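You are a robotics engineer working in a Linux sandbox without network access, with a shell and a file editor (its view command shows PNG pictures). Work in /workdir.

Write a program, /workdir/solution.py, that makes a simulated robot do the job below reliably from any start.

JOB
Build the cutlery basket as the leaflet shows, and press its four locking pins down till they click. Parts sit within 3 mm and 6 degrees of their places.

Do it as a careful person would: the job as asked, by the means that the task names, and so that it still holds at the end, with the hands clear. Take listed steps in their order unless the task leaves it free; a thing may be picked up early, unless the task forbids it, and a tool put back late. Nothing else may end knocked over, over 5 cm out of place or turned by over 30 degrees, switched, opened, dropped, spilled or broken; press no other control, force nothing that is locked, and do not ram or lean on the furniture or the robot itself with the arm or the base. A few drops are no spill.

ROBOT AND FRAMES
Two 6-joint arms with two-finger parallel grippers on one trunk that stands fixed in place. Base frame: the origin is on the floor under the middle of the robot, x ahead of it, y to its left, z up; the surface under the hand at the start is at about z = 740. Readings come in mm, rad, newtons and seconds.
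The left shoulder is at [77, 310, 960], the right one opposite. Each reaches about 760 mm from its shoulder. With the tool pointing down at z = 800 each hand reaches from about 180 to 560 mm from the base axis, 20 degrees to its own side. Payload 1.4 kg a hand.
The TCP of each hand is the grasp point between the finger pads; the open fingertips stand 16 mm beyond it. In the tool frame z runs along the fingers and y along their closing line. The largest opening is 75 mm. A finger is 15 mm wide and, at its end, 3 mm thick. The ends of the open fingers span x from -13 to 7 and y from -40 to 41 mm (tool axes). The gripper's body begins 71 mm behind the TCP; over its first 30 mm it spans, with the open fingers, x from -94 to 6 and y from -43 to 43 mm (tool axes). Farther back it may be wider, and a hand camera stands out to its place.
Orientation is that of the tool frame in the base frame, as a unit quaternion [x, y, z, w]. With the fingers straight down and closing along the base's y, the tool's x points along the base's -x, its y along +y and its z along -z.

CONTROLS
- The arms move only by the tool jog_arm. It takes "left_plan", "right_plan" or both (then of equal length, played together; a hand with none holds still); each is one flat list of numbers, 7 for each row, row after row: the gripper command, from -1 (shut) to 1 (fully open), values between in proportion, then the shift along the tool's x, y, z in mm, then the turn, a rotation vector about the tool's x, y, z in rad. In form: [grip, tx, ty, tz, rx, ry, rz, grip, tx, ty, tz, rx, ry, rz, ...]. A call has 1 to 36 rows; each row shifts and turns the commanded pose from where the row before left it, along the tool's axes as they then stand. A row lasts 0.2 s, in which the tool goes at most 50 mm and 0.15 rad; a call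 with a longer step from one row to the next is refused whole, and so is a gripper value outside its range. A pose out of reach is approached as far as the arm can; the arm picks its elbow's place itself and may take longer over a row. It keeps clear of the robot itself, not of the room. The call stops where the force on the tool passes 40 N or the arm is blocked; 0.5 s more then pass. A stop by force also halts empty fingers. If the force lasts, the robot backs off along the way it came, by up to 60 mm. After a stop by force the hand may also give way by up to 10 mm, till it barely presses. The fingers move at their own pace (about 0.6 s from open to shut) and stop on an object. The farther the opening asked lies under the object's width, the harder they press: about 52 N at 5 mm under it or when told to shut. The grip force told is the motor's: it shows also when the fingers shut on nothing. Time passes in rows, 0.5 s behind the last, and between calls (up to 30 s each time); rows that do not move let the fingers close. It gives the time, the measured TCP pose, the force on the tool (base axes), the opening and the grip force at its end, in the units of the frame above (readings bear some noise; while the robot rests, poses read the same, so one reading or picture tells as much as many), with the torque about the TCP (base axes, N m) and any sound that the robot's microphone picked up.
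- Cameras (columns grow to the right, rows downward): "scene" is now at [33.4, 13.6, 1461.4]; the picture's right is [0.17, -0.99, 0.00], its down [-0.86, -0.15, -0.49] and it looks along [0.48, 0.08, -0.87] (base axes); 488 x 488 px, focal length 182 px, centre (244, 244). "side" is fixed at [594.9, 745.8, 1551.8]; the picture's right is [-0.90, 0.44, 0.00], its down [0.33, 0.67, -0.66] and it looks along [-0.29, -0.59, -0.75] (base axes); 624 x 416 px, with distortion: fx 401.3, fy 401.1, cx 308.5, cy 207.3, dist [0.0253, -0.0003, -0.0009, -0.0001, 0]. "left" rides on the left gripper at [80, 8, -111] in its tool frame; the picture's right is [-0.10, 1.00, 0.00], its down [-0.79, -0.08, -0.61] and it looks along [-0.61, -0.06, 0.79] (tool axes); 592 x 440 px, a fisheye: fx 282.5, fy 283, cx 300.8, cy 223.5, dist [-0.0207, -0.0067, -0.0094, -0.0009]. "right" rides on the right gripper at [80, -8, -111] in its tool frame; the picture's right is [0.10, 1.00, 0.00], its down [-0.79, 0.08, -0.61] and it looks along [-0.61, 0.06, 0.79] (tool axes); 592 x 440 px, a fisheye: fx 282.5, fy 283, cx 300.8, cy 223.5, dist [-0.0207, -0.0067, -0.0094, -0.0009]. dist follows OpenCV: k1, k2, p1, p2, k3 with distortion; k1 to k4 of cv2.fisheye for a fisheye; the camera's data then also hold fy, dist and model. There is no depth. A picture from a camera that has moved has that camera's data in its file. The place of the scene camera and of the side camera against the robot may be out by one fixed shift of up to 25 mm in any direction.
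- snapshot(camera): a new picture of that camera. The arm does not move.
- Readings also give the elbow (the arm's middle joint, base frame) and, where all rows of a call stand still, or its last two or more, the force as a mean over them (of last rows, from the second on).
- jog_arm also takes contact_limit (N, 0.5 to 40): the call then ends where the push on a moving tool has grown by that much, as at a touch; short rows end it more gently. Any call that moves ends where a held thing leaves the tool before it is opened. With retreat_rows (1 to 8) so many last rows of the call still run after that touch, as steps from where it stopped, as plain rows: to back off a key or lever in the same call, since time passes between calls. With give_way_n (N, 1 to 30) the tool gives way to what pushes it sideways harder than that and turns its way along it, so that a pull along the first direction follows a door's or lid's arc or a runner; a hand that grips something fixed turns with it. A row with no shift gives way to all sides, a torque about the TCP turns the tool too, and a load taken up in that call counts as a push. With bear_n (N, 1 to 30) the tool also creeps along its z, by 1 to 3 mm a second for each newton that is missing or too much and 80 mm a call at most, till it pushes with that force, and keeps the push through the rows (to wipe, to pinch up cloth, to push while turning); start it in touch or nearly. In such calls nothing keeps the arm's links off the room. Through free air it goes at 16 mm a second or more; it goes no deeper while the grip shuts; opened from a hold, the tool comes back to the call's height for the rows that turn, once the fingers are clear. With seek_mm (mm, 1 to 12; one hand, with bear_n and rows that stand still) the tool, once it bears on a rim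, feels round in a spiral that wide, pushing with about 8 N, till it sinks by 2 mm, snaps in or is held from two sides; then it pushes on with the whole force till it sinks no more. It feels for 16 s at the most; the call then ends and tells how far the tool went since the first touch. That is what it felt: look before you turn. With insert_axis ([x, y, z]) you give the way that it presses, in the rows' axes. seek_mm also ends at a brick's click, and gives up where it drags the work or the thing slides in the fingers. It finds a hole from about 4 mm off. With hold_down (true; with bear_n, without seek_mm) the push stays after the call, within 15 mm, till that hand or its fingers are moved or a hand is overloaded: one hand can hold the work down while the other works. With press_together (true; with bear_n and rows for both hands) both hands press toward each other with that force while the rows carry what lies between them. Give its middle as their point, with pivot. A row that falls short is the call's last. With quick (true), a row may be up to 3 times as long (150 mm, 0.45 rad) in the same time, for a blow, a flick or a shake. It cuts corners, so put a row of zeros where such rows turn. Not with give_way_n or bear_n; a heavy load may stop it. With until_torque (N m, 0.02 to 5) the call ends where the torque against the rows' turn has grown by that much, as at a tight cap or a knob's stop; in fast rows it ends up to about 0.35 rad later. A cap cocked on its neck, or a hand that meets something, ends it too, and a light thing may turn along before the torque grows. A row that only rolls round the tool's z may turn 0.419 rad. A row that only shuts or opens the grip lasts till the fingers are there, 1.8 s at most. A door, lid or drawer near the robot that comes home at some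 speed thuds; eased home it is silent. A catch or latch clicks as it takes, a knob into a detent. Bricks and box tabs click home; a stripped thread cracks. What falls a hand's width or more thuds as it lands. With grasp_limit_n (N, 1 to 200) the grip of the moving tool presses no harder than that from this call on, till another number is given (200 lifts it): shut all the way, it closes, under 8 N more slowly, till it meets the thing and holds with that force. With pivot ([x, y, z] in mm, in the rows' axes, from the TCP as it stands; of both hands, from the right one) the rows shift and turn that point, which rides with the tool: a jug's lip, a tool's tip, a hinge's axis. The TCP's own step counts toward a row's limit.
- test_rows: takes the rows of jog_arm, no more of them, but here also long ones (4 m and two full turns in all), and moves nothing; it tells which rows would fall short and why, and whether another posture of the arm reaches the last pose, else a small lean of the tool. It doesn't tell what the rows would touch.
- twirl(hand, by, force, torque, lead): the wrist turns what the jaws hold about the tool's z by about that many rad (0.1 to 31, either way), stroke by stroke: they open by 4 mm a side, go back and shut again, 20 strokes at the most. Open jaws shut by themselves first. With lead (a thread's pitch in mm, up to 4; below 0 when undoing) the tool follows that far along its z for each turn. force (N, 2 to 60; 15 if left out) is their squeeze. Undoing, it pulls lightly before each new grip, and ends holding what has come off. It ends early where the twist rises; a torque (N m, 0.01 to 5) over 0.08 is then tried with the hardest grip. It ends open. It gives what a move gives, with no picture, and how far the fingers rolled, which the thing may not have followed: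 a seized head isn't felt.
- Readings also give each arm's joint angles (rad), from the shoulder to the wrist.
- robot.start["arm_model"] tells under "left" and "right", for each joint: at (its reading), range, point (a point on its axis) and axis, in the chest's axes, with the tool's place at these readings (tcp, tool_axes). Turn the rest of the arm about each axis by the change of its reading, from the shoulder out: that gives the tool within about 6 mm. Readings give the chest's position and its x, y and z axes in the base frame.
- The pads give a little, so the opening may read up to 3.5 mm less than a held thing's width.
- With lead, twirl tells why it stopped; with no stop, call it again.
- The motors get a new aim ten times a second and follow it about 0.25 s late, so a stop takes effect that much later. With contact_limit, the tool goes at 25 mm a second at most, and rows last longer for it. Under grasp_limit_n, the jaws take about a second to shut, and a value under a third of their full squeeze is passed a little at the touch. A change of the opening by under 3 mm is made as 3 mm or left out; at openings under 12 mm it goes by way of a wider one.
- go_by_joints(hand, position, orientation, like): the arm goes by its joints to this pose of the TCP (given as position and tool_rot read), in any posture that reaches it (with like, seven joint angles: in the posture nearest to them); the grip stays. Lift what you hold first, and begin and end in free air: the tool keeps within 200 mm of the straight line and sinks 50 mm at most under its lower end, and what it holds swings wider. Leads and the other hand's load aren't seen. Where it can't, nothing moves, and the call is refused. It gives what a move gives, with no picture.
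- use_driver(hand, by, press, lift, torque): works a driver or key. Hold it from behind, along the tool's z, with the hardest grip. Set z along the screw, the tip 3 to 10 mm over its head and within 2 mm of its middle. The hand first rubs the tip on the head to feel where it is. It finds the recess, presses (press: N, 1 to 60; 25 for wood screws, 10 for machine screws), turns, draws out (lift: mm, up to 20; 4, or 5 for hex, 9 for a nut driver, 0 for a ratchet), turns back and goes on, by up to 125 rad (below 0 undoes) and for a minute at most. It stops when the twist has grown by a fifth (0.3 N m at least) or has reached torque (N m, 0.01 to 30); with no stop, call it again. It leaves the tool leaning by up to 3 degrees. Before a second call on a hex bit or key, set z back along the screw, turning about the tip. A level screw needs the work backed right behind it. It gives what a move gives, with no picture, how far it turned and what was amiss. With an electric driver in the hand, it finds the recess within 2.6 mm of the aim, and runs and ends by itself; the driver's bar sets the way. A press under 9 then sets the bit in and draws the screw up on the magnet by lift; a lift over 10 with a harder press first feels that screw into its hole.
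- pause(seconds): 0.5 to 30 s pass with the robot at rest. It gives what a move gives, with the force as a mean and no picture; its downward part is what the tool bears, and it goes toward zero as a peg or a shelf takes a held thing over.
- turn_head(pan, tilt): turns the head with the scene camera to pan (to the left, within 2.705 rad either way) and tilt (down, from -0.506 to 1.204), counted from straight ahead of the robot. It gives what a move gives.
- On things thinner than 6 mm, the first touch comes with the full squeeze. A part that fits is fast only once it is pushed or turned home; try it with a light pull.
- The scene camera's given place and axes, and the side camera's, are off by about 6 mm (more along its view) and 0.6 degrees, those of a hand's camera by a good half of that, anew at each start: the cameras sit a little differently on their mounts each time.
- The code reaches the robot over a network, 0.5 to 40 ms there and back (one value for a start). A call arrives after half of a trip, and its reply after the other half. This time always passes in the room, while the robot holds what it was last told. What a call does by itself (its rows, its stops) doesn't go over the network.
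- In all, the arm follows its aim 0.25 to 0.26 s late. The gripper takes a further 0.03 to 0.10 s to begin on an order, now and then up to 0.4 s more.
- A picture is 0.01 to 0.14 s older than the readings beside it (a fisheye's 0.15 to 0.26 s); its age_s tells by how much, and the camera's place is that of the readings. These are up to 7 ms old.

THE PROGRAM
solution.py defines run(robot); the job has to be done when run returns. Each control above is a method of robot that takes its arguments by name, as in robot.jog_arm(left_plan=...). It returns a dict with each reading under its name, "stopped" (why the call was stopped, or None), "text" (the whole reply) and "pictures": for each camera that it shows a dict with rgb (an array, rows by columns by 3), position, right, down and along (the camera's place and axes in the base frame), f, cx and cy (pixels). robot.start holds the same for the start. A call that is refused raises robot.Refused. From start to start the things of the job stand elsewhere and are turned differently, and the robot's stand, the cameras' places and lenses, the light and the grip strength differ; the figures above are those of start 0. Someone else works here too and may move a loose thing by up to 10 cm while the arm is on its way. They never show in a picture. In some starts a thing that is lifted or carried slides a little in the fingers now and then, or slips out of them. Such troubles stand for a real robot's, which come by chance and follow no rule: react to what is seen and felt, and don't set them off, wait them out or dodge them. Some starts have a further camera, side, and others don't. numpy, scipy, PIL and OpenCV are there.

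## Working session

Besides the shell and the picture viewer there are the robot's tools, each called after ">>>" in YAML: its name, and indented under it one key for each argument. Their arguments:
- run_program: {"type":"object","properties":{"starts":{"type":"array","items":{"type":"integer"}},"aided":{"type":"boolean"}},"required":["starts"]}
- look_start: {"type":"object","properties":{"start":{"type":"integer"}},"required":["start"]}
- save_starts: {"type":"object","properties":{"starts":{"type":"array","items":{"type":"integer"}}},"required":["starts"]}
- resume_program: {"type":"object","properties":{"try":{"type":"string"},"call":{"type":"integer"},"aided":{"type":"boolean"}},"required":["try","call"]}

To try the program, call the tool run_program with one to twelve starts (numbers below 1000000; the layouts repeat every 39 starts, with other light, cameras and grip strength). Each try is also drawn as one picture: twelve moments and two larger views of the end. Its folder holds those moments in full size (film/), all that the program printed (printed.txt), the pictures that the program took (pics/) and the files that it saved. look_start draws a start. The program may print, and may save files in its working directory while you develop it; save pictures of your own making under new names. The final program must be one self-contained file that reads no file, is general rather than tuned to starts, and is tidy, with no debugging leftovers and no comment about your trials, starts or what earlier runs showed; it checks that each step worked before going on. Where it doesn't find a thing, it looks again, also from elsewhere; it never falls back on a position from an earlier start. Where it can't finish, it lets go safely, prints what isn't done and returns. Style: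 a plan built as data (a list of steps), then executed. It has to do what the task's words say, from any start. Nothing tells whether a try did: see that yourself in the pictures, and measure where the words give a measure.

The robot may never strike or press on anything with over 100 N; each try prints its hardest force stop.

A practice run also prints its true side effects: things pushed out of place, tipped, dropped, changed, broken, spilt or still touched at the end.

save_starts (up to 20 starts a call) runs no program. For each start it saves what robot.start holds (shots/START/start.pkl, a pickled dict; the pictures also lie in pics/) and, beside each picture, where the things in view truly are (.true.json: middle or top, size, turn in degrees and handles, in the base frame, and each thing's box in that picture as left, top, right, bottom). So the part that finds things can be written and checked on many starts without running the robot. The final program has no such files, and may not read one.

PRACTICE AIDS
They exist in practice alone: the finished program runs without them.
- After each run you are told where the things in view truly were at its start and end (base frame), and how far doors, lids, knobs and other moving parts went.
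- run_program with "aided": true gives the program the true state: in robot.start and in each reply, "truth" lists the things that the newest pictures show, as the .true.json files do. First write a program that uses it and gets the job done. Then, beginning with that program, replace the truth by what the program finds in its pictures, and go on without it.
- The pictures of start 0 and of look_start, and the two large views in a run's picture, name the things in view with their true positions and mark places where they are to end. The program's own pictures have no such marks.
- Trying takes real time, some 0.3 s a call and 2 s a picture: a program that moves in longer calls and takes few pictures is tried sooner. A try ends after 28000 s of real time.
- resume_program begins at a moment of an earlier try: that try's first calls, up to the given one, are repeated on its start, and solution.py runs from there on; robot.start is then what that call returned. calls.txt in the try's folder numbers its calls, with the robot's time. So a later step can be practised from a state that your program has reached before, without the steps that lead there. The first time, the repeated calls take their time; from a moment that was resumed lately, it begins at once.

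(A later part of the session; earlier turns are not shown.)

```bash
cd /workdir; cat src/e_find.py src/f_arm.py src/g_plan.py
```

```text
# ---------------------------------------------------------------- finding things

CELL = 4.0
FIELD = np.stack(np.meshgrid(np.arange(60, 900, CELL), np.arange(-740, 700, CELL), [0.0], indexing="ij"), -1)[:, :, 0]


def coloured(view, colour):
    """1 where a picture has the colour, -1 where it hasn't, 0 where it can't tell."""
    top = view.rgb.max(-1)
    if colour == WHITE:
        share = (view.rgb.min(-1) > 0.62 * top) & (top > 0.6 * np.percentile(top[view.free > 0], 97))
    else:
        share = tint(view.rgb, colour) > {BLUE: 0.33, YELLOW: 0.38, RED: 0.45}[colour] * top + 5
    return (2 * cv2.morphologyEx(share.astype(np.float32), cv2.MORPH_CLOSE, np.ones((3, 3))) - 1) * view.free


def footprint(view, colour, heights):
    """A map of the table: where a picture shows the colour at all of these heights."""
    image = coloured(view, colour)
    return np.min([view.sample(image, view.pixels(FIELD + (TABLE + z) * Z)) for z in heights], 0)


def best_places(chart, template, yaws, most=3):
    """Where a template (a function of x and y) fits a map best."""
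    span = np.arange(-48, 49) * CELL
    u, v = np.meshgrid(span, span, indexing="ij")
    scores = []
    for yaw in yaws:
        kernel = template(u * np.cos(yaw) + v * np.sin(yaw), v * np.cos(yaw) - u * np.sin(yaw)).astype(np.float32)
        kernel /= 2 * np.where(kernel > 0, kernel[kernel > 0].sum(), -kernel[kernel < 0].sum())
        scores.append(cv2.filter2D(chart.astype(np.float32), -1, kernel, borderType=cv2.BORDER_CONSTANT))
    scores, places = np.array(scores), []
    for _ in range(most):
        k, i, j = np.unravel_index(scores.argmax(), scores.shape)
        places.append((scores[k, i, j], at(*FIELD[i, j, :2], TABLE, yaws[k])))
        scores[:, norm(FIELD - FIELD[i, j]) < 40] = -1
    return places


def band(half, inner, outer):
    """A template: an oblong's border of some width, with nothing just outside or inside of it."""
    def template(x, y):
        depth = np.minimum(half[0] - abs(x), half[1] - abs(y))
        return np.select([depth < -outer, depth < 0, depth < inner, depth < inner + outer], [0, -1, 1, -1])
    return template


def basket_guesses(view):
    chart, template = footprint(view, BLUE, (6, 35, 66)), band(BASKET_HALF, 110, 24)
    return [place for yaw in (0, 90) for place in best_places(chart, template, (yaw + np.arange(-45, 45, 3)) * DEG, 1)]


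def rail_guesses(view):
    chart = footprint(view, BLUE, (TRAY_FLOOR + RAIL_HIGH - 3,))
    places = best_places(chart, band(BASKET_HALF + 1, RAIL_BAR + 2, 14), np.arange(-90, 90, 2) * DEG, 2)
    return [(score, moved(pose, TRAY_FLOOR * Z)) for score, pose in places]


def divider_guesses(view):
    """The two yellow dividers stand side by side; the guess is for the one next to the tray's middle."""
    def template(x, y):
        off = np.minimum(abs(y), abs(y - CLIP_ROWS[0] + CLIP_ROWS[1]))
        return np.select([(off < 5) & (abs(x) < 130), (off < 35) & (abs(x) < 160) & ((off > 10) | (abs(x) > 138))], [1, -1])
    places = best_places(footprint(view, YELLOW, (30, 52, 74)), template, np.arange(-40, 40, 2) * DEG, 1)
    return [(score, moved(pose, TRAY_FLOOR * Z)) for score, pose in places]


def leaflet_guesses(view):
    """The sheet is brighter than what lies round it."""
    shape, light = SHAPES["leaflet"], np.log(view.rgb.min(-1) + 20)
    places = combos(np.arange(450, 850, 7), np.arange(-350, 250, 14), np.arange(-6, 7, 3) * DEG)
    poses = frame(rot(places[:, 2:] * Z) @ rot(LEAFLET_LEAN * Y), np.insert(places[:, :2], 2, TABLE + 7.5, axis=1))
    edges = shape.edges[::2]
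    inside, outside = (view.pixels(apply(poses, edges[:, :3] + way * edges[:, 9:12])) for way in (-5, 6))
    seen = view.sample(view.free, inside) * view.sample(view.free, outside)
    scores = (seen * np.clip(view.sample(light, inside) - view.sample(light, outside), -0.3, 0.3)).sum(1) / (0.3 * len(edges))
    return [(scores.max(), poses[scores.argmax()])]


GUESSES = {"basket": basket_guesses, "rail": rail_guesses, "long divider": divider_guesses, "leaflet": leaflet_guesses}
FOUND = 0.95


def discover(world, views, thing):
    """Puts a thing where the pictures show it best, and tells whether they do."""
    sigmas = doubts(16, 0.2, 0.0005, 0.05) if thing.kind != "leaflet" else np.array([14, 20, 8, 0.03, 0.02, 0.03])
    guesses = []
    for view in views:
        view.hand.recall(view)
        guesses += [(score, pose, view) for score, pose in GUESSES[thing.kind](view)]
    trials = []
    for score, pose, view in sorted(guesses, key=lambda guess: -guess[0])[:5]:
        view.hand.recall(view)
        world.put(thing, pose, sigmas)
        fit = world.match_thing(view, thing, least=1)
        trials.append((score + fit.support * fit.points / (fit.points + 15), pose, view))
    merit, pose, view = max(trials, key=lambda trial: trial[0])
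    world.put(thing, pose, sigmas)
    if merit > FOUND:
        world.see(view, [thing])
    return merit


def fit_alone(views, shape, pose, sigmas, others, rounds=2):
    """Fits a shape to several pictures whose places are known; gives the pose and the fits."""
    for shrink in np.geomspace(1, 0.5, rounds):
        cov, fits = np.diag((shrink * sigmas) ** 2), []
        for view in views:
            fit = view.fit(shape, pose, cov + EDGE_DOUBT * 9, others)
            if fit.points >= 12 and fit.support > 0.3:
                soften = np.linalg.inv(np.eye(6) + 9 * fit.weight @ EDGE_DOUBT)
                cov = np.linalg.solve(np.eye(6) + cov @ soften @ fit.weight, cov)
                pose = nudged(pose, cov @ soften @ fit.pull)
            fits.append(fit)
    return pose, fits


class Barrels:
    """Where one picture shows two short parallel edges, a post's width apart, with plain grey between."""
    WAYS, LEVEL, GRAIN = 12, TABLE + 25, 2.5

    def __init__(self, view, low, high):
        self.view, self.eye = view, view.pose[:3, 3]
        logs = np.log(cv2.GaussianBlur(view.rgb, (0, 0), 0.8) + 20)
        dx, dy = (cv2.Sobel(logs, cv2.CV_32F, *order, scale=0.125) for order in ((1, 0), (0, 1)))
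        xx, xy, yy = dot(dx, dx), dot(dx, dy), dot(dy, dy)
        size = np.sqrt(xx + yy) + 1e-6
        edge = np.clip((size - 0.012) / 0.035, 0, 1) * view.free
        self.field = cv2.GaussianBlur(np.dstack([(xx - yy) / size ** 2 * edge, 2 * xy / size ** 2 * edge, edge]), (0, 0), 0.8)
        grey = np.clip((0.36 - np.ptp(view.rgb, axis=-1) / (view.rgb.max(-1) + 20)) / 0.1, 0, 1)
        self.plain = grey * np.clip((0.2 - size) / 0.1, 0, 1) * view.free
        self.low = np.array([*low - 30, self.LEVEL])
        grid = np.meshgrid(*(np.arange(a - 30, b + 30, self.GRAIN) for a, b in zip(low, high)), [self.LEVEL])
        points = np.stack(grid, -1)[:, :, 0]
        pixel, axes = view.pixels(points), along(points - self.eye)
        steps = [view.pixels(points + axes[..., :3, k]) - pixel for k in (0, 1)]
        self.seen = view.sample(cv2.erode(view.free, np.ones((15, 15))), pixel)
        self.maps = [self._barrel(pixel, np.cos(a) * steps[0] + np.sin(a) * steps[1], np.cos(a) * steps[1] - np.sin(a) * steps[0])
                     for a in np.arange(self.WAYS) * np.pi / self.WAYS]

    def edge(self, pixel, run):
        """How clearly an edge runs that way at each pixel."""
        x, y = np.moveaxis(unit(run), -1, 0)
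        field = self.view.sample(self.field, pixel)
        return np.maximum(2.5 * (field[..., 0] * (y * y - x * x) - field[..., 1] * 2 * x * y) - 1.5 * field[..., 2], 0)

    def _barrel(self, pixel, run, side):
        def pair(*lengths):
            sides = [self.edge(np.array([pixel + sign * POST_RADIUS * side + t * run for t in lengths]), run).mean(0) for sign in (-1, 1)]
            return np.sqrt(sides[0] * sides[1])
        inside = np.mean([self.view.sample(self.plain, pixel + s * side + t * run) for s, t in combos((-4, 4), (-7, 7))], 0)
        return ((pair(-11, 0, 11) - 0.8 * np.maximum(pair(-50, -40), pair(40, 50))) * inside).astype(np.float32)

    def look_up(self, chart, points):
        way = points - self.eye
        return View.sample(chart, (self.eye + way * ((self.LEVEL - self.eye[2]) / way[..., 2:]) - self.low)[..., :2] / self.GRAIN)

    def for_axes(self, points, axes):
        local = np.einsum("pij,ai->paj", along(points - self.eye)[:, :3, :2], axes)
        ways = np.rint(np.arctan2(local[..., 1], local[..., 0]) / np.pi * self.WAYS).astype(int) % self.WAYS
        return np.take_along_axis(np.stack([self.look_up(chart, points) for chart in self.maps], -1), ways, 1)

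    def for_posts(self, centres, axes):
        """How much of a post's outline shows, for each of several poses."""
        sight = unit(self.eye - centres)
        side = unit(np.cross(axes, sight))
        pixel = self.view.pixels(centres)
        run, side, front = (self.view.pixels(centres + way) - pixel for way in (axes, side, np.cross(side, axes)))
        lean = np.sign(dot(run, front))[:, None]
        body = [self.edge(np.array([pixel + sign * POST_RADIUS * side + t * run for t in (-19, -7, 7, 19)]), run).mean(0) for sign in (-1, 1)]
        spigots = [self.edge(pixel + s * side + t * run, run) for s, t in combos((-7.3, 7.3), (-30, 30))]
        ends = [self.edge(pixel + sign * (34.5 * run + 7 * lean * front), side) for sign in (-1, 1)]
        shoulders = [self.edge(pixel + s * side + sign * (23 * run + 5 * lean * front), side - 1.5 * np.sign(s) * sign * lean * front)
                     for s, sign in combos((-9.6, 9.6), (-1, 1))]
        inside = np.mean([self.view.sample(self.plain, pixel + s * side + t * run) for s, t in combos((-4, 4), (-10, 0, 10))], 0)
        return inside * (0.45 * np.sqrt(body[0] * body[1]) + 0.2 * np.mean(spigots, 0) + 0.2 * np.mean(ends, 0) + 0.15 * np.mean(shoulders, 0))


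def peaks(scores, centres, axes, most):
    """The best of some posts, none of which overlap."""
    scores, chosen = scores.copy(), []
    while len(chosen) < most and scores.max(initial=0) > 0.05:
        chosen.append(scores.argmax())
        way = centres - centres[chosen[-1]]
        scores[(norm(way) < 24) & (norm(np.cross(way, axes[chosen[-1]])) < 11)] = 0
    return np.array(chosen, int)


def post_guesses(views, low, high, others, most=12):
    """Poses at which several pictures agree on a post."""
    charts = [Barrels(view, low, high) for view in views]

    def agreed(values, seen):
        return sum(value * sees for value, sees in zip(values, seen)) / (seen.sum(0) + 0.7)

    points = combos(np.arange(low[0], high[0], 3), np.arange(low[1], high[1], 3), TABLE + np.arange(11, 56, 4))
    seen = np.array([each.look_up(each.seen, points) for each in charts])
    best = np.argsort(-agreed([each.look_up(np.max(each.maps, 0), points) for each in charts], seen))[:9000]
    best = best[others.distance(points[best]) > 7]
    points = points[best]
    seen = (seen[:, best] * [~others.hide(each.eye, points) for each in charts])[..., None]
    axes = np.array([[np.sin(tilt) * np.cos(yaw), np.sin(tilt) * np.sin(yaw), np.cos(tilt)]
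                     for tilt in np.arange(0, 91, 15) * DEG
                     for yaw in np.linspace(0, 2 * np.pi, 1 + int(24 * np.sin(tilt)), endpoint=False)])
    scores = agreed([each.for_axes(points, axes) for each in charts], seen)
    above = points[:, 2:] - TABLE - np.maximum(POST_LONG / 2 * axes[:, 2] + 6 * norm(axes[:, :2]), POST_RADIUS)
    scores[(above < -5) | (above > 22)] = 0
    best = peaks(scores.max(1), points, axes[scores.argmax(1)], 70)
    centres, axes, seen = points[best], axes[scores.argmax(1)[best]], np.repeat(seen[:, best, 0], 60, axis=1)
    dice, rows = np.random.default_rng(0), np.arange(len(best))
    for spread in np.geomspace(1, 0.2, 7):
        shake = spread * dice.normal(size=(7, 60)) * (np.arange(60) > 0)
        tried_axes = unit(axes[:, None] + 0.15 * shake[:3].T)
        tried = centres[:, None] + 1.8 * shake[3:6].T + 7 * shake[6][:, None] * axes[:, None]
        scores = agreed([each.for_posts(tried.reshape(-1, 3), tried_axes.reshape(-1, 3)) for each in charts], seen).reshape(-1, 60)
        centres, axes = tried[rows, scores.argmax(1)], tried_axes[rows, scores.argmax(1)]
    return [(scores[i].max(), along(axes[i], centres[i])) for i in peaks(scores.max(1), centres, axes, most)]


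def post_score(views, pose, others):
    """How well the pictures bear out a post at this pose, from 0 to 1."""
    total, count = 0.0, 40
    for view in views:
        fit = view.fit(SHAPES["post"], pose, 4 * EDGE_DOUBT, others)
        total, count = total + fit.points * fit.support, count + fit.points
    return total / count


def find_posts(views, low, high, others):
    """The loose posts in a part of the table, the likeliest first."""
    found = []
    for _, guess in post_guesses(views, low, high, others):
        near = sorted((view for view in views if view.sample(view.free, view.pixels(guess[:3, 3])) > 0.5),
                      key=lambda view: norm(view.pose[:3, 3] - guess[:3, 3]))[:5]
        pose, _ = fit_alone(near, SHAPES["post"], guess, np.array([1.5, 1.5, 3, 0.08, 0.08, 1e-3]), others)
        found.append((post_score(near, pose, others), pose))
    kept = []
    for score, pose in sorted(found, key=lambda pair: -pair[0]):
        axis = apply(pose, np.outer((-22, 0, 22), Z))
        if Solids([(SHAPES["post"], other) for _, other in kept]).distance(axis).min() > 5:
            kept.append((score, pose))
    return kept


# ---------------------------------------------------------------- moving an arm

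STIFFNESS = np.array([80, 80, 80, 10, 10, 10]) * 1000.0
FRICTION = np.array([0.009, 0.021, 0.015, 0.013, 0.012, 0.009])
LEAST_RUN = np.array([0.012, 0.02, 0.025, 0.025, 0.02, 0.02])
RUN_UP, RUN_SHARES = 20.0, np.array([0.7, 0.4, 0.2, 0.08, 0.0])
WIDEST = 75.0


def strides(poses):
    """The shift and the turn from each pose to the next."""
    steps = inverse(poses[:-1]) @ poses[1:]
    return np.hstack([steps[:, :3, 3], rotvec(steps[:, :3, :3])])


class Arm(Hand):
    """The joints are springs with friction, so each one's aim has to lead it."""

    def __init__(self, robot, side, world):
        super().__init__(side, world, robot.start)
        self.robot, self.gap = robot, WIDEST
        self.lags = np.array([-FRICTION, FRICTION])
        self.adopt()
        self.runs, self.heard = np.zeros(6), ""

    def take_in(self, reply):
        for hand in self.world.hands:
            hand.read(reply)
        self.heard += reply["text"]
        self.reply = reply

    def adopt(self):
        """The robot now aims at where the arm is."""
        self.aim, self.strain, self.command = self.joints.copy(), np.zeros(6), forward(self.side, self.joints)

    def reset_aim(self):
        self.adopt()
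        self.take_in(self.robot.go_by_joints(hand=self.side, position=self.command[:3, 3].tolist(),
                                             orientation=Rotation.from_matrix(self.command[:3, :3]).as_quat().tolist(),
                                             like=np.insert(self.joints, 2, 0).tolist()))

    def play(self, aims, rests=1):
        """Sends joint aims as rows, rounded as the robot takes them."""
        aims = np.vstack([self.aim, np.clip(np.reshape(aims, (-1, 6)), JOINT_LOW + 0.01, JOINT_HIGH - 0.01)])
        steps = strides(forward(self.side, aims))
        parts = np.ceil(np.maximum(norm(steps[:, :3]) / 45, norm(steps[:, 3:]) / 0.135) + 1e-9).astype(int)
        rows = []
        for aim in (aim for a, b, n in zip(aims, aims[1:], parts) for aim in np.linspace(a, b, n + 1)[1:]):
            step = strides(np.array([self.command, forward(self.side, aim)]))[0]
            rows.append(np.append(step[:3].round(1), step[3:].round(4)))
            self.command = nudged(self.command, rows[-1])
        rows = np.insert(np.reshape(rows + [np.zeros(6)] * rests, (-1, 6)), 0, 2 * self.gap / WIDEST - 1, axis=1)
        for first in range(0, len(rows), 36):
            self.take_in(self.robot.jog_arm(**{self.side + "_plan": rows[first:first + 36].ravel().tolist()}))
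            if self.reply["stopped"]:
                self.adopt()
                raise Trouble(f"the {self.side} arm was {self.reply['stopped']}")
            if "out of reach" in self.reply["text"]:
                self.reset_aim()
                raise Trouble(f"the {self.side} arm fell short of its aim")
        self.aim = aims[-1]

    def lead(self):
        return self.aim - self.strain - self.joints

    def lag(self, step):
        return np.where(step > 0, self.lags[1], self.lags[0])

    def glide(self, path, pace=35.0):
        """Follows a path of joint angles, starting and ending gently."""
        path = np.vstack([self.joints, path])
        steps = strides(forward(self.side, path))
        done = np.cumsum([0, *np.maximum(norm(steps[:, :3]), 330 * norm(steps[:, 3:])) + 1e-6])
        marks = [0.0]
        while marks[-1] < done[-1]:
            marks.append(marks[-1] + min(pace, 5 + marks[-1], 2.5 + 0.45 * (done[-1] - marks[-1])))
        path = np.transpose([np.interp(marks, done, angles) for angles in path.T])
        lead, aims = self.lead(), []
        for step, joints in zip(np.diff(path, axis=0), path[1:]):
            lead = lead + np.clip(abs(step) / 0.001 - 0.3, 0, 1) * (self.lag(step) - lead)
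            aims.append(joints + lead)
        self.strain = np.zeros(6)
        self.play(aims)

    def slide(self, goal, pace=20.0):
        """Takes the tool straight to a pose."""
        self.glide(self.joints_for(between(self.tool(), goal, np.linspace(0, 1, 9)[1:]))[0], pace)

    def rise(self, height):
        self.slide(moved(self.tool(), height * Z))

    def run_in(self, goal, points, beyond=0.0):
        """Comes down to a pose, or on past it, with all joints moving, so that none of them sticks.

        A run that ends at the pose tells how far the joints lag."""
        joints = self.joints_for(goal)[0]
        back = self.joints_for(moved(goal, RUN_UP * Z))[0] - joints
        signs = np.where(abs(back) < 0.3 * LEAST_RUN, combos(*[(-1, 1)] * 6), np.sign(back))
        runs = signs * np.maximum(abs(back), LEAST_RUN)
        astray = norm(apply(self.tool_at(joints + runs), points) - apply(goal, points) - RUN_UP * Z).max(1)
        back = runs[(astray + 0.7 * (signs * self.runs < 0).sum(1)).argmin()]
        path = [joints + share * back for share in RUN_SHARES]
        path += [self.joints_for(moved(goal, -depth * Z))[0] for depth in np.linspace(0, beyond, 1 + int(np.ceil(beyond / 2.5)))[1:]]
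        self.runs, self.strain = back, np.zeros(6)
        self.play([joints + back + self.lag(back)] * 2 + list(path + self.lag(-back)), rests=2)
        if not beyond:
            error = joints - self.joints
            self.lags[(back < 0).astype(int), np.arange(6)] += np.where(abs(error) > 0.003, 0.95, 0.55) * error
            self.lags = np.clip(self.lags, [-FRICTION - 0.04, FRICTION - 0.04], [0.04 - FRICTION, FRICTION + 0.04])

    def torques(self, force, point):
        """What it takes of the joints to push down so hard with a point that rides with the tool."""
        joints = self.joints + self.errors[:6] + self.errors[6:12] * gravity_loads(self.side, self.joints)
        place = apply(forward(self.side, joints), point)
        return np.concatenate([-force * Z, np.cross(place, -force * Z)]) @ joint_motions(self.side, joints)

    def push(self, force, point, rests=2):
        """Winds up the joints' springs till they push down with that force."""
        strain = self.torques(force, point) / STIFFNESS
        rows = 2 + int(abs(strain - self.strain).max() / 0.025)
        self.play(self.aim - self.strain + np.linspace(self.strain, strain, rows + 1)[1:], rests)
        self.strain = strain

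    def grip(self, gap):
        self.gap = gap
        self.play([], rests=2)

    def miss(self, goal, points):
        """How far points that ride with the tool are from where the goal pose has them."""
        return apply(goal, points) - apply(self.tool(), points)
# ---------------------------------------------------------------- planning

DOWN = turned(np.pi * Y)
LEAST_MARGIN = 0.07
SIGHT = unit([-0.22, 0, 0.97])


def arm_balls(arm, joints, opening, cargo=()):
    """Centres and radii of balls that cover the gripper, the wrist and the things given with their poses in the tool."""
    balls = np.vstack([gripper_balls(arm.side, opening)] + [
        np.column_stack([apply(pose, shape.balls()[:, :3]), shape.balls()[:, 3]]) for shape, pose in cargo])
    _, points, hinges = chain(arm.side, joints)
    elbow, wrist, centre = (points[..., i, :] for i in (2, 3, 4))
    links = [centre + 65 * arm.outward * hinges[..., 4, :], *(wrist + share * (elbow - wrist) for share in (0, 0.3, 0.6, 0.9))]
    return np.concatenate([apply(arm.tool_at(joints), balls[:, :3]), np.stack(links, -2)], -2), np.append(balls[:, 3], [50] * 5)


def clearance(arm, joints, opening, solids, cargo=()):
    """The least gap between the arm and the table, the solids or its own upper arm, for each posture."""
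    centres, radii = arm_balls(arm, joints, opening, cargo)
    points = chain(arm.side, joints)[1]
    offsets, upper = centres[..., :-4, :] - points[..., 1:2, :], unit(points[..., 2:3, :] - points[..., 1:2, :])
    own = norm(offsets - np.clip(dot(offsets, upper), 0, UPPER_ARM)[..., None] * upper) - 45 - radii[:-4]
    return np.minimum((np.minimum(solids.distance(centres), centres[..., 2] - TABLE) - radii).min(-1), own.min(-1))


def awkwardness(joints, margin):
    """The cost of a posture: near the joints' ends and with the wrist bent far, the arm works less well."""
    cost = 0.25 / np.maximum(margin, 0.01) + 0.15 * joints[..., 5] ** 2 + 0.8 * (joints[..., 4] - np.pi / 2) ** 2
    return np.where(margin > 0.03, cost, np.inf)


def cheapest(costs, extra_cost, most=400, batch=20):
    """The index with the least sum of a known cost and one that is dear to work out, and that sum."""
    order = np.argsort(costs, axis=None)[:most]
    best, least = None, np.inf
    for first in range(0, len(order), batch):
        some = order[first:first + batch]
        some = some[costs.flat[some] < least]
        if not len(some):
            break
        sums = costs.flat[some] + extra_cost(np.unravel_index(some, costs.shape))
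        if sums.min() < least:
            best, least = np.unravel_index(some[sums.argmin()], costs.shape), sums.min()
    return best, least


def way_to(arm, goal, solids, cargo=(), room=18.0):
    """Joint angles that lead to those of the goal and keep clear of everything."""
    def escapes(joints):
        pose = forward(arm.side, joints)
        inward = unit((sided(arm.side, at(*SHOULDER)) - pose)[:3, 3] * [1, 1, 0])
        poses = [frame(rot(pitch * np.cross(Z, inward)) @ pose[:3, :3], pose[:3, 3] + up * Z + back * inward)
                 for up, back, pitch in combos((0, 45, 100, 170), (-50, 0, 70, 150), (0, 0.4))]
        options, margins = solve_joints(arm.side, np.array(poses))
        return np.vstack([joints, options[margins > 0.04]])

    def length(a, b):
        return norm((a - b) * [400, 400, 300, 200, 200, 100])

    ends = np.array([arm.joints, goal])
    gaps = clearance(arm, ends, arm.gap, solids, cargo)

    def shortfall(a, b):
        path = np.linspace(a, b, 2 + int(length(a, b) / 22))
        places = forward(arm.side, path)[:, None, :3, 3]
        needed = np.minimum(room, (gaps - 3 + 0.12 * norm(places - forward(arm.side, ends)[:, :3, 3])).min(1))
        return max(0.0, (needed - clearance(arm, path, arm.gap, solids, cargo)).max())

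    firsts, lasts = escapes(arm.joints), escapes(goal)
    lengths = length(arm.joints, firsts)[:, None] + length(firsts[:, None], lasts) + length(lasts, goal)
    known, best = {}, (np.inf, None)
    for i, j in zip(*np.unravel_index(np.argsort(lengths, axis=None), lengths.shape)):
        legs = (((i, None), arm.joints, firsts[i]), ((None, j), lasts[j], goal), ((i, j), firsts[i], lasts[j]))
        worst = 0.0
        for key, a, b in legs:
            if worst < best[0] and len(known) < 260:
                known[key] = known[key] if key in known else shortfall(a, b)
            worst = max(worst, known.get(key, np.inf))
        if worst < best[0]:
            best = worst, np.vstack([np.linspace(a, b, 12)[1:] for _, a, b in (legs[0], legs[2], legs[1])])
        if worst == 0:
            break
    if best[0] > 0.6 * room:
        raise Trouble(f"the {arm.side} arm finds no free way")
    return best[1]


def vantage(arm, target, solids, distance, steepness=90 * DEG, keep_off=None, wish=None):
    """Joint angles at which the hand's camera looks at a place from about this far and this steeply."""
    tilts, headings, rolls, spans = combos(np.arange(0, 76, 12) * DEG, np.arange(0, 360, 24) * DEG,
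                                           np.arange(0, 360, 30) * DEG, np.array([0.85, 1, 1.2, 1.45]) * distance).T
    axes = rot(tilts[:, None] * np.stack([np.cos(headings), np.sin(headings), 0 * tilts], -1)) @ rot(rolls[:, None] * Z) @ DOWN[:3, :3]
    sights = axes @ SIGHT
    eyes = target - spans[:, None] * sights
    poses = frame(axes, eyes - axes @ arm.mount[:3, 3])
    joints, margins = solve_joints(arm.side, poses)
    costs = (awkwardness(joints, margins) + 6 * np.log(spans / distance) ** 2 + 6 * (np.arcsin(-sights[:, 2]) - steepness) ** 2
             + 0.3 * norm(joints - arm.joints) + (wish(sights) if wish else 0))

    def extra_cost(index):
        joints, margin = arm.joints_for(poses[index])
        gap = clearance(arm, joints, arm.gap, solids)
        if keep_off:
            gap = np.minimum(gap, clearance(arm, joints, arm.gap, keep_off) - 15)
        hidden = [solids.hide(eye, (target + 0.25 * (eye - target))[None])[0] for eye in eyes[index]]
        return np.where((margin > LEAST_MARGIN) & (gap > 28), 3.0 * np.array(hidden), np.inf)

    best, _ = cheapest(costs, extra_cost, 1200)
    return None if best is None else arm.joints_for(poses[best])[0]
```

```bash
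cd /workdir; cat src/h_grips.py src/i_work.py src/j_job.py
```

```text
# ---------------------------------------------------------------- grips and seats

PAD_X = -3.0


def pinch(point, tilt, reach, yaw=0.0):
    """The tool's pose with the pads round a point, which lies so far beyond the TCP."""
    return at(*point, yaw) @ turned(tilt * Y) @ DOWN @ at(-PAD_X, 0, -reach)


def spins(count):
    return np.array([at(yaw=yaw) for yaw in np.arange(count) * 2 * np.pi / count])


class Handling:
    """How a kind of thing is held and fitted.

    grips: tool poses in its frame, each with a cost and with the opening for coming and going.
    turns: the turns that leave it looking the same.  width: what the pads hold.  lift: how far it
    comes straight up.  points: what has to meet its seat.  force: the push that seats it."""

    def __init__(self, grips, turns, width, lift, points, force):
        self.grips, self.costs, self.gaps = (np.array(column) for column in zip(*grips))
        self.turns, self.width, self.lift, self.points, self.force = turns, width, lift, np.array(points, float), force


def divider_handling(half):
    grips = [(pinch((x, 0, DIVIDER_HIGH - 12), tilt * DEG, 6), (x / 60) ** 2 + (tilt / 28) ** 2, 24)
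             for x in np.arange(-96, 97, 12) if abs(x) < half - 28 for tilt in range(-45, 46, 15)]
    return Handling(grips, spins(2), DIVIDER_THICK, 45, [(-half, 0, 0), (half, 0, 0)], 6)


def frame_grips(wall, height, reach, longs, shorts, gap):
    x, y = BASKET_HALF - wall / 2
    places = [((u, sign * y, height), 0, u) for u in longs for sign in (-1, 1)]
    places += [((sign * x, u, height), np.pi / 2, np.hypot(u, 45)) for u in shorts for sign in (-1, 1)]
    return [(pinch(place, tilt * DEG, reach, yaw) @ at(z=-abs(tilt) / 9), (off / 50) ** 2 + (tilt / 28) ** 2, gap)
            for place, yaw, off in places for tilt in range(-45, 46, 15)]


def post_grips():
    return [(pinch((0, 0, z), tilt * DEG, reach), (tilt / 35) ** 2 + (reach / 9) ** 2 + abs(z - 10) / 20 + 12 / (gap - 24), gap)
            for tilt in (0, -15, 15, -30, 30, -40, 40, -50, 50, -60, 60, -75, 75, -90, 90)
            for z in (0, 10, 16) for reach in (2, 8, 11) for gap in (31, 42)]


def pin_grips():
    return [(pinch((0, 0, PIN_LONG - 8), tilt * DEG, 6), (tilt / 35) ** 2, 40) for tilt in range(-70, 71, 10)]


HANDLING = {
    "long divider": divider_handling(133),
    "short divider": divider_handling(98),
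    "post": Handling(post_grips(), np.vstack([spins(24), spins(24) @ turned(np.pi * X)]), 2 * POST_RADIUS, 40,
                     [(0, 0, -POST_LONG / 2)], 8),
    "rail": Handling(frame_grips(RAIL_BAR, 7, 11, range(-80, 81, 20), range(-40, 41, 20), 32), spins(2), RAIL_BAR, 120,
                     np.insert(CORNERS, 2, 0, axis=1), 6),
    "pin": Handling(pin_grips(), spins(24), 2 * HEAD_RADIUS, 55, [(0, 0, 0)], 1),
    "basket": Handling(frame_grips(RIBBED_WALL, BASKET_HIGH - 16, 4, (-34, 34), (0,), 36), spins(2), RIBBED_WALL, 40,
                       np.insert(CORNERS, 2, 0, axis=1), 0),
}
HOVER = 35.0


@dataclass
class Seat:
    """Where a thing belongs: its pose on another thing, how far it slides in, and after how much of that it is caught."""
    base: Thing
    offset: np.ndarray
    depth: float = 0.0
    catch: float = 0.0

    @property
    def pose(self):
        return self.base.pose @ self.offset if self.base else self.offset


class Stances:
    """The ways for an arm to have a thing at a pose, and to come straight down on it from a height."""

    def __init__(self, arm, pose, turns, grips, gaps, height, solids):
        self.arm, self.gaps, self.solids = arm, gaps, solids
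        self.poses = pose @ turns @ grips[:, None]
        self.joints, margins = arm.joints_for(moved(self.poses[:, :, None], np.outer((0, 22, height), Z)))
        self.costs = np.where(margins.min(-1) > LEAST_MARGIN, awkwardness(self.joints, margins).mean(-1), np.inf)

    def best(self, grip):
        """The best turn for a grip, and its cost."""
        def tightness(index):
            gap = clearance(self.arm, self.joints[grip][index], self.gaps[grip], self.solids).min(-1)
            return np.where(gap > 0.8, 3 / np.clip(gap, 0.8, 12), np.inf)
        index, cost = cheapest(self.costs[grip], tightness, batch=8)
        return (index[0] if index else None), cost


def plan_transfer(arm, thing, seat, solids_at_pick, solids_at_seat):
    """The cost of taking a thing to a seat with this arm, the tool's pose on the thing, and the opening."""
    way = HANDLING[thing.kind]
    picks = Stances(arm, thing.pose, way.turns, way.grips, way.gaps, max(way.lift, HOVER + 15), solids_at_pick)
    places = Stances(arm, seat.pose, way.turns[way.turns[:, 2, 2] > 0], way.grips, way.gaps, seat.depth + HOVER, solids_at_seat)
    bounds = way.costs + picks.costs.min(1) + places.costs.min(1)

    def rest(index):
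        grip = index[0][0]
        cost = picks.best(grip)[1]
        return np.array([way.costs[grip] + cost + (places.best(grip)[1] if cost < np.inf else 0) - bounds[grip]])

    index, cost = cheapest(bounds, rest, batch=1)
    if index is None:
        return np.inf, None, None
    return cost, way.turns[picks.best(index[0])[0]] @ way.grips[index[0]], way.gaps[index[0]]


def reach_costs(arm, way, poses, height):
    """For each of some poses of a thing and each grip, the cost of the easiest turn; obstacles are left out."""
    tools = poses[:, None, None] @ way.turns[::2 if len(way.turns) > 2 else 1] @ way.grips[:, None]
    return np.max([awkwardness(*solve_joints(arm.side, moved(tools, z * Z))) for z in (0, height)], 0).min(-1)


# ---------------------------------------------------------------- looking, taking and fitting

PARKED = np.array([-0.75, 0, 1.55, 1.3, 1.57, 0])
DODGES = [(0, 0), (0, 0), (1.3, 0), (-0.7, 1.1), (-0.7, -1.1), (1.1, 1.9), (-2.2, 0), (1.1, -1.9)]


class Worker:
    """The skills of the two arms."""

    def __init__(self, robot):
        self.robot, self.world = robot, World()
        self.right, self.left = self.arms = [Arm(robot, side, self.world) for side in ("right", "left")]

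    def other(self, arm):
        return self.left if arm is self.right else self.right

    def held(self, arm):
        return [thing for thing in self.world.things if thing.hand is arm]

    def obstacles(self, arm, *without):
        return self.world.solids([arm, *self.held(arm), *without])

    def travel(self, arm, joints):
        if abs(joints - arm.joints).max() > 0.06:
            cargo = [(thing.shape, thing.own_pose) for thing in self.held(arm)]
            arm.glide(way_to(arm, joints, self.obstacles(arm), cargo))

    def park(self, arm):
        self.travel(arm, PARKED)

    def look(self, arm):
        """Takes a picture and fits all that it shows, the best known things first."""
        view = self.world.view_of(arm, self.robot.snapshot(camera=arm.side)["pictures"][arm.side])
        self.world.see(view, sorted(self.world.things, key=lambda thing: thing.hand is not None))
        return view

    def look_at(self, arm, target, distance, **wishes):
        joints = vantage(arm, np.array(target, float), self.obstacles(arm), distance, **wishes)
        if joints is None:
            return None
        self.travel(arm, joints)
        return self.look(arm)

    def watch(self, arm, target):
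        """Has the other hand's camera look at the work from the side, if it can."""
        own = unit((target - arm.camera()[:3, 3]) * [1, 1, 0])
        lower = Solids([(shape, moved(pose, -drop * Z)) for shape, pose in arm.parts() for drop in (0, 50)])
        try:
            seen = self.look_at(self.other(arm), target, 230, steepness=40 * DEG, keep_off=lower,
                                wish=lambda sights: 2 * dot(sights, own) ** 2)
        except Trouble:
            seen = None
        return [self.other(arm)] if seen else []

    def plan(self, thing, seat):
        """The arm that best takes a thing to a seat, with its grip and opening, and the cost."""
        solids = self.world.solids(self.arms), self.world.solids([*self.arms, thing])
        return min(((*plan_transfer(arm, thing, seat, *solids), arm) for arm in self.arms), key=lambda plan: plan[0])

    def take(self, arm, thing, grip, gap):
        way, tips = HANDLING[thing.kind], np.array([[PAD_X, 0, 12]])

        def goal(height):
            return moved(thing.pose @ grip, height * Z)

        self.park(self.other(arm))
        arm.gap = gap
        self.travel(arm, arm.joints_for(goal(HOVER + 15))[0])
        self.look(arm)
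        if not thing.fit.used:
            raise Trouble(f"the {thing.kind} isn't where it was")
        for _ in range(3):
            arm.run_in(goal(22), tips)
            self.look(arm)
            if norm(arm.miss(goal(22), tips)).max() < 1.5:
                break
        arm.run_in(goal(22), tips, 22)
        self.look(arm)
        arm.grip(0)
        if not way.width - 4 < arm.opening < way.width + 3:
            raise Trouble(f"the fingers have missed the {thing.kind}")
        self.world.hand_over(thing, arm, np.zeros(6))
        self.centre(thing, inverse(grip))
        self.lift(arm, thing, way.lift)

    def lift(self, arm, thing, height):
        """Goes up, and a little aside where something overhangs."""
        shifts = np.array([(0, 0, 0), (8, 0, 0), (16, 0, 0), (-8, 0, 0), (0, 8, 0), (0, -8, 0)])
        heights = np.append(np.linspace(5, 35, 7), np.linspace(36, height, 6))[:, None]
        paths, _ = arm.joints_for(moved(arm.tool(), heights * Z + np.clip(heights / 20 - 0.75, 0, 1) * shifts[:, None]))
        gaps = clearance(arm, paths[:, 6:], arm.opening, self.obstacles(arm), [(thing.shape, thing.own_pose)]).min(1)
        arm.glide(paths[(np.minimum(gaps, 12) - 0.1 * norm(shifts)).argmax()], 20)

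    def set_down(self, arm, thing, pose, gap):
        """Puts the held thing down on the table, without much care for its place."""
        way = HANDLING[thing.kind]
        goals = pose @ way.turns @ inverse(thing.own_pose)
        goal = goals[awkwardness(*arm.joints_for(moved(goals, HOVER * Z))).argmin()]
        self.travel(arm, arm.joints_for(moved(goal, HOVER * Z))[0])
        self.look(arm)
        goal = pose @ way.turns @ inverse(thing.own_pose)
        goal = goal[norm(goal[:, :3, 3] - arm.tool()[:3, 3]).argmin()]
        arm.slide(moved(goal, -3 * Z), 8)
        landed = at(*thing.place[:2], TABLE, yaw_of(thing.pose))
        arm.grip(gap)
        self.world.put(thing, landed, doubts(5, 0.2, 0.0005, 0.03))
        arm.rise(HOVER + 15)
        self.look(arm)

    def centre(self, thing, planned):
        """The pads have set the thing straight between them."""
        pose = thing.own_pose
        flat = len(HANDLING[thing.kind].turns) == 2
        axis = pose[:3, :3] @ (planned[1, :3] if flat else Z)
        turn = np.cross(axis, Y if flat else unit(axis * [1, 0, 1]))
        middle = apply(inverse(planned), (PAD_X, 0, 6))
        pivot = at(*apply(pose, middle))
        pose = moved(pivot @ turned(turn) @ inverse(pivot) @ pose, -pivot[1, 3] * Y)
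        spread = adjoint(inverse(pose) @ pivot) * [1.0, 0.3, 0.7, 0.012, 0.025, 0.012]
        self.world.regrip(thing, pose, spread)

    def fit_in(self, arm, thing, seat, gap):
        way = HANDLING[thing.kind]
        flipped = thing.pose[2, 2] < 0 if thing.kind != "post" else thing.own_pose[2, 2] > 0
        flip = turned(np.pi * X) if flipped else np.eye(4)
        turns, grip = way.turns[way.turns[:, 2, 2] > 0], flip @ inverse(thing.own_pose)
        turn, _ = Stances(arm, seat.pose, turns, grip[None], [gap], seat.depth + HOVER, self.world.solids([*self.arms, thing])).best(0)
        if turn is None:
            raise Trouble(f"the {arm.side} arm can't reach the seat of the {thing.kind}")

        def goal(height):
            return moved(seat.pose @ turns[turn] @ flip @ inverse(thing.own_pose), height * Z)

        def points():
            return apply(thing.own_pose @ flip, way.points)

        def miss(height):
            return arm.miss(goal(height), points())

        self.travel(arm, arm.joints_for(goal(seat.depth + HOVER))[0])
        self.look(arm)
        eyes = [arm] + self.watch(arm, apply(goal(seat.depth), points()).mean(0) + 10 * Z)
        for dodge in DODGES:
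            shift = at(*dodge)
            for trial in range(4):
                arm.run_in(shift @ goal(seat.depth + 6), points())
                for eye in eyes * (trial < 2):
                    self.look(eye)
                if norm(arm.miss(shift @ goal(seat.depth + 6), points())[:, :2]).max() < 0.9 and trial:
                    break
            arm.run_in(shift @ goal(seat.depth + 1), points(), 1 + seat.catch)
            arm.push(3, points().mean(0))
            self.world.loosen(thing, doubts(0.3, 0.3, 0.004, 0.004))
            self.world.loosen(seat.base, doubts(0.3, 0.05, 0.0003, 0.002))
            for eye in eyes:
                self.look(eye)
            if -miss(seat.depth - seat.catch)[:, 2].min() < 2.5:
                break
            arm.push(0, points().mean(0), rests=0)
            arm.rise(20)
        else:
            raise Trouble(f"the {thing.kind} won't go in")
        arm.slide(goal(-1), 10)
        arm.push(way.force, points().mean(0))
        self.look(arm)
        arm.push(0, points().mean(0))
        self.world.hand_over(thing, None, doubts(0.7, 1.5, 0.015, 0.005), seat.base)
        arm.grip(gap)
        arm.rise(HOVER)
        for eye in eyes:
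            self.look(eye)

    def transfer(self, thing, seat):
        cost, grip, gap, arm = self.plan(thing, seat)
        if grip is None:
            raise Trouble(f"no hand can take the {thing.kind} to its seat")
        self.take(arm, thing, grip, gap)
        self.fit_in(arm, thing, seat, gap)

    def press(self, thing, spot, force):
        """Presses on a thing's top with the shut fingertips."""
        tip = np.array([PAD_X, 0, 15.5])
        grips = np.array([pinch(spot, tilt * DEG, tip[2]) @ at(z=-abs(tilt) / 6) for tilt in (0, -12, 12, -24, 24, -36)])
        options = []
        for arm in self.arms:
            stances = Stances(arm, at(*apply(thing.pose, spot)) @ at(*-spot), spins(12), grips, [0] * 6, HOVER, self.world.solids([*self.arms, thing]))
            for grip in range(len(grips)):
                turn, cost = stances.best(grip)
                options.append((cost + 0.4 * grip, arm, stances.poses[grip, turn or 0]))
        cost, arm, pose = min(options, key=lambda option: option[0])
        if cost == np.inf:
            raise Trouble(f"no hand can press on the {thing.kind}")
        grip = inverse(thing.pose) @ pose
        self.park(self.other(arm))
        self.travel(arm, arm.joints_for(moved(thing.pose @ grip, HOVER * Z))[0])
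        self.look(arm)
        arm.grip(0)
        for _ in range(2):
            arm.run_in(moved(thing.pose @ grip, 8 * Z), tip[None])
        arm.run_in(moved(thing.pose @ grip, 2 * Z), tip[None], 3)
        arm.heard = ""
        for share in (0.25, 0.5, 0.75, 1):
            arm.push(share * force, tip)
            if "click" in arm.heard:
                break
        arm.push(0, tip)
        arm.rise(HOVER)
        arm.grip(40)
        self.world.loosen(thing, doubts(0.2, 6, 0.003, 0.003))
        self.look(arm)


# ---------------------------------------------------------------- the job

LOOKS = {"right": [(330, -350), (500, -350), (500, -50), (350, -50)], "left": [(330, 300), (500, 300), (450, 100)]}
PIN_PROUD = 12.0


class Job(Worker):

    def survey(self):
        world = self.world
        unseen = Shape(DARK)
        unseen.solid((0, -900, 700), (1200, 900, 850))
        world.fixtures += [(unseen, np.eye(4))] + [(SHAPES["leaflet"], at(530, y, TABLE) @ turned(LEAFLET_LEAN * Y)) for y in (-200, 200)]
        views = []
        for arm in self.arms:
            arm.reset_aim()
        for arm in self.arms:
            self.park(self.other(arm))
            views += [self.look_at(arm, (*target, TABLE + 20), 330) for target in LOOKS[arm.side]]
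        views = [view for view in views if view]
        del world.fixtures[1:]
        for kind in GUESSES:
            thing = world.add(kind, np.eye(4), np.ones(6))
            if discover(world, views, thing) < FOUND:
                raise Trouble(f"the {kind} isn't found")
            if kind == "long divider":
                tray = world.add("divider tray", thing.pose @ at(0, -CLIP_ROWS[1], -TRAY_FLOOR), doubts(1.5, 0.1, 0.0003, 0.01), thing)
                for y in np.delete(CLIP_ROWS, 1):
                    world.add("long divider" if y < 0 else "short divider", tray.pose @ at(0, y, TRAY_FLOOR), doubts(1.5, 0.3, 0.02, 0.01), tray)
                thing.base, tray.base = tray, None
            if kind == "rail":
                self.rail_tray = tray = world.add("rail tray", thing.pose @ at(0, 0, -TRAY_FLOOR), doubts(2, 0.1, 0.0003, 0.02), thing)
                for x in RACK_HOLES:
                    world.add("pin", tray.pose @ at(x, PIN_RACK_Y, 8), doubts(0.7, 0.5, 0.03, 0.001), tray)
                thing.base, tray.base = tray, None
            for view in views:
                world.see(view, world.things[world.things.index(thing):])
        self.basket, self.rail = world.of("basket", "rail")
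        for x in RACK_HOLES:
            world.add("post", self.rack_seat(x).pose, doubts(0.7, 0.3, 0.01, 0.001), self.rail_tray)

    def rack_seat(self, x):
        return Seat(self.rail_tray, at(x, POST_RACK_Y, POST_RACK_HIGH + SHOULDER_AT), SPIGOT, 7)

    def seats(self, kind):
        """The seats for a kind of part, those farthest from the robot first."""
        basket, top = self.basket, BASKET_HIGH + 2 * SHOULDER_AT
        return sorted({
            "long divider": [Seat(basket, at(0, y, FLOOR), BASKET_HIGH - FLOOR, 9) for y in LONG_SLOTS],
            "short divider": [Seat(basket, at(x, 0, FLOOR, np.pi / 2), BASKET_HIGH - FLOOR, 9) for x in SHORT_SLOTS],
            "post": [Seat(basket, at(*corner, BASKET_HIGH + SHOULDER_AT), SPIGOT, 7) for corner in CORNERS],
            "rail": [Seat(basket, at(z=top), SPIGOT, 7)],
            "pin": [Seat(basket, at(*corner, top + RAIL_HIGH + HEAD_HIGH - PIN_LONG + PIN_PROUD),
                         PIN_LONG - HEAD_HIGH - PIN_PROUD - 1.5, 8) for corner in CORNERS],
        }[kind], key=lambda seat: -seat.pose[0, 3])

    def building_sites(self):
        """Places for the basket, the handiest first; None stands for where it is."""
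        basket = self.basket
        front = min(apply(tray.pose, np.insert(combos((-1, 1), (-1, 1)) * TRAY_HALF, 2, 0, axis=1))[:, 0].min()
                    for tray in self.world.of("rail tray", "divider tray"))
        sites = np.array([at(x, y, TABLE, yaw) for x, y, yaw in combos(
            np.arange(320, 560, 15), basket.place[1] + np.arange(-75, 76, 15), np.arange(-60, 120, 15) * DEG)])
        rim = apply(sites, basket.shape.edges[np.isclose(basket.shape.edges[:, 2], 0.7), :3][::2] + 6 * Z)
        sites, rim = (each[rim[..., 0].min(1) > max(front - 10, 225)] for each in (sites, rim))
        sites = sites[self.world.solids([*self.arms, basket]).distance(rim).min(1) > 12]
        sites = np.vstack([[basket.pose], sites[np.argsort(sites[:, 0, 3])][:250]])
        costs = 1.0 + norm(sites[:, :3, 3] - basket.place) / 200 + abs(wrap(np.arctan2(sites[:, 1, 0], sites[:, 0, 0]) - yaw_of(basket.pose), np.pi))
        costs[0] = -1.0
        for kind in ("long divider", "short divider", "rail", "pin"):
            way, starts = HANDLING[kind], np.array([thing.pose for thing in self.world.of(kind)])
            picks = [way.costs + reach_costs(arm, way, starts, way.lift).max(0) for arm in self.arms]
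            for seat in self.seats(kind):
                costs += np.min([(pick + reach_costs(arm, way, sites @ seat.offset, seat.depth + HOVER)).min(1)
                                 for arm, pick in zip(self.arms, picks) if pick.min() < np.inf], 0)
        return [(costs[i], sites[i] if i else None) for i in np.argsort(costs)[:8]]

    def bring_basket(self):
        for _, site in self.building_sites():
            if site is None:
                return
            cost, grip, gap, arm = self.plan(self.basket, Seat(None, site))
            if grip is not None:
                self.take(arm, self.basket, grip, gap)
                self.set_down(arm, self.basket, site, gap)
                return

    def install(self, kind, number):
        seat = self.seats(kind)[number]
        spare = [thing for thing in self.world.of(kind) if thing.base is not self.basket]
        self.transfer(spare[0], seat)
```

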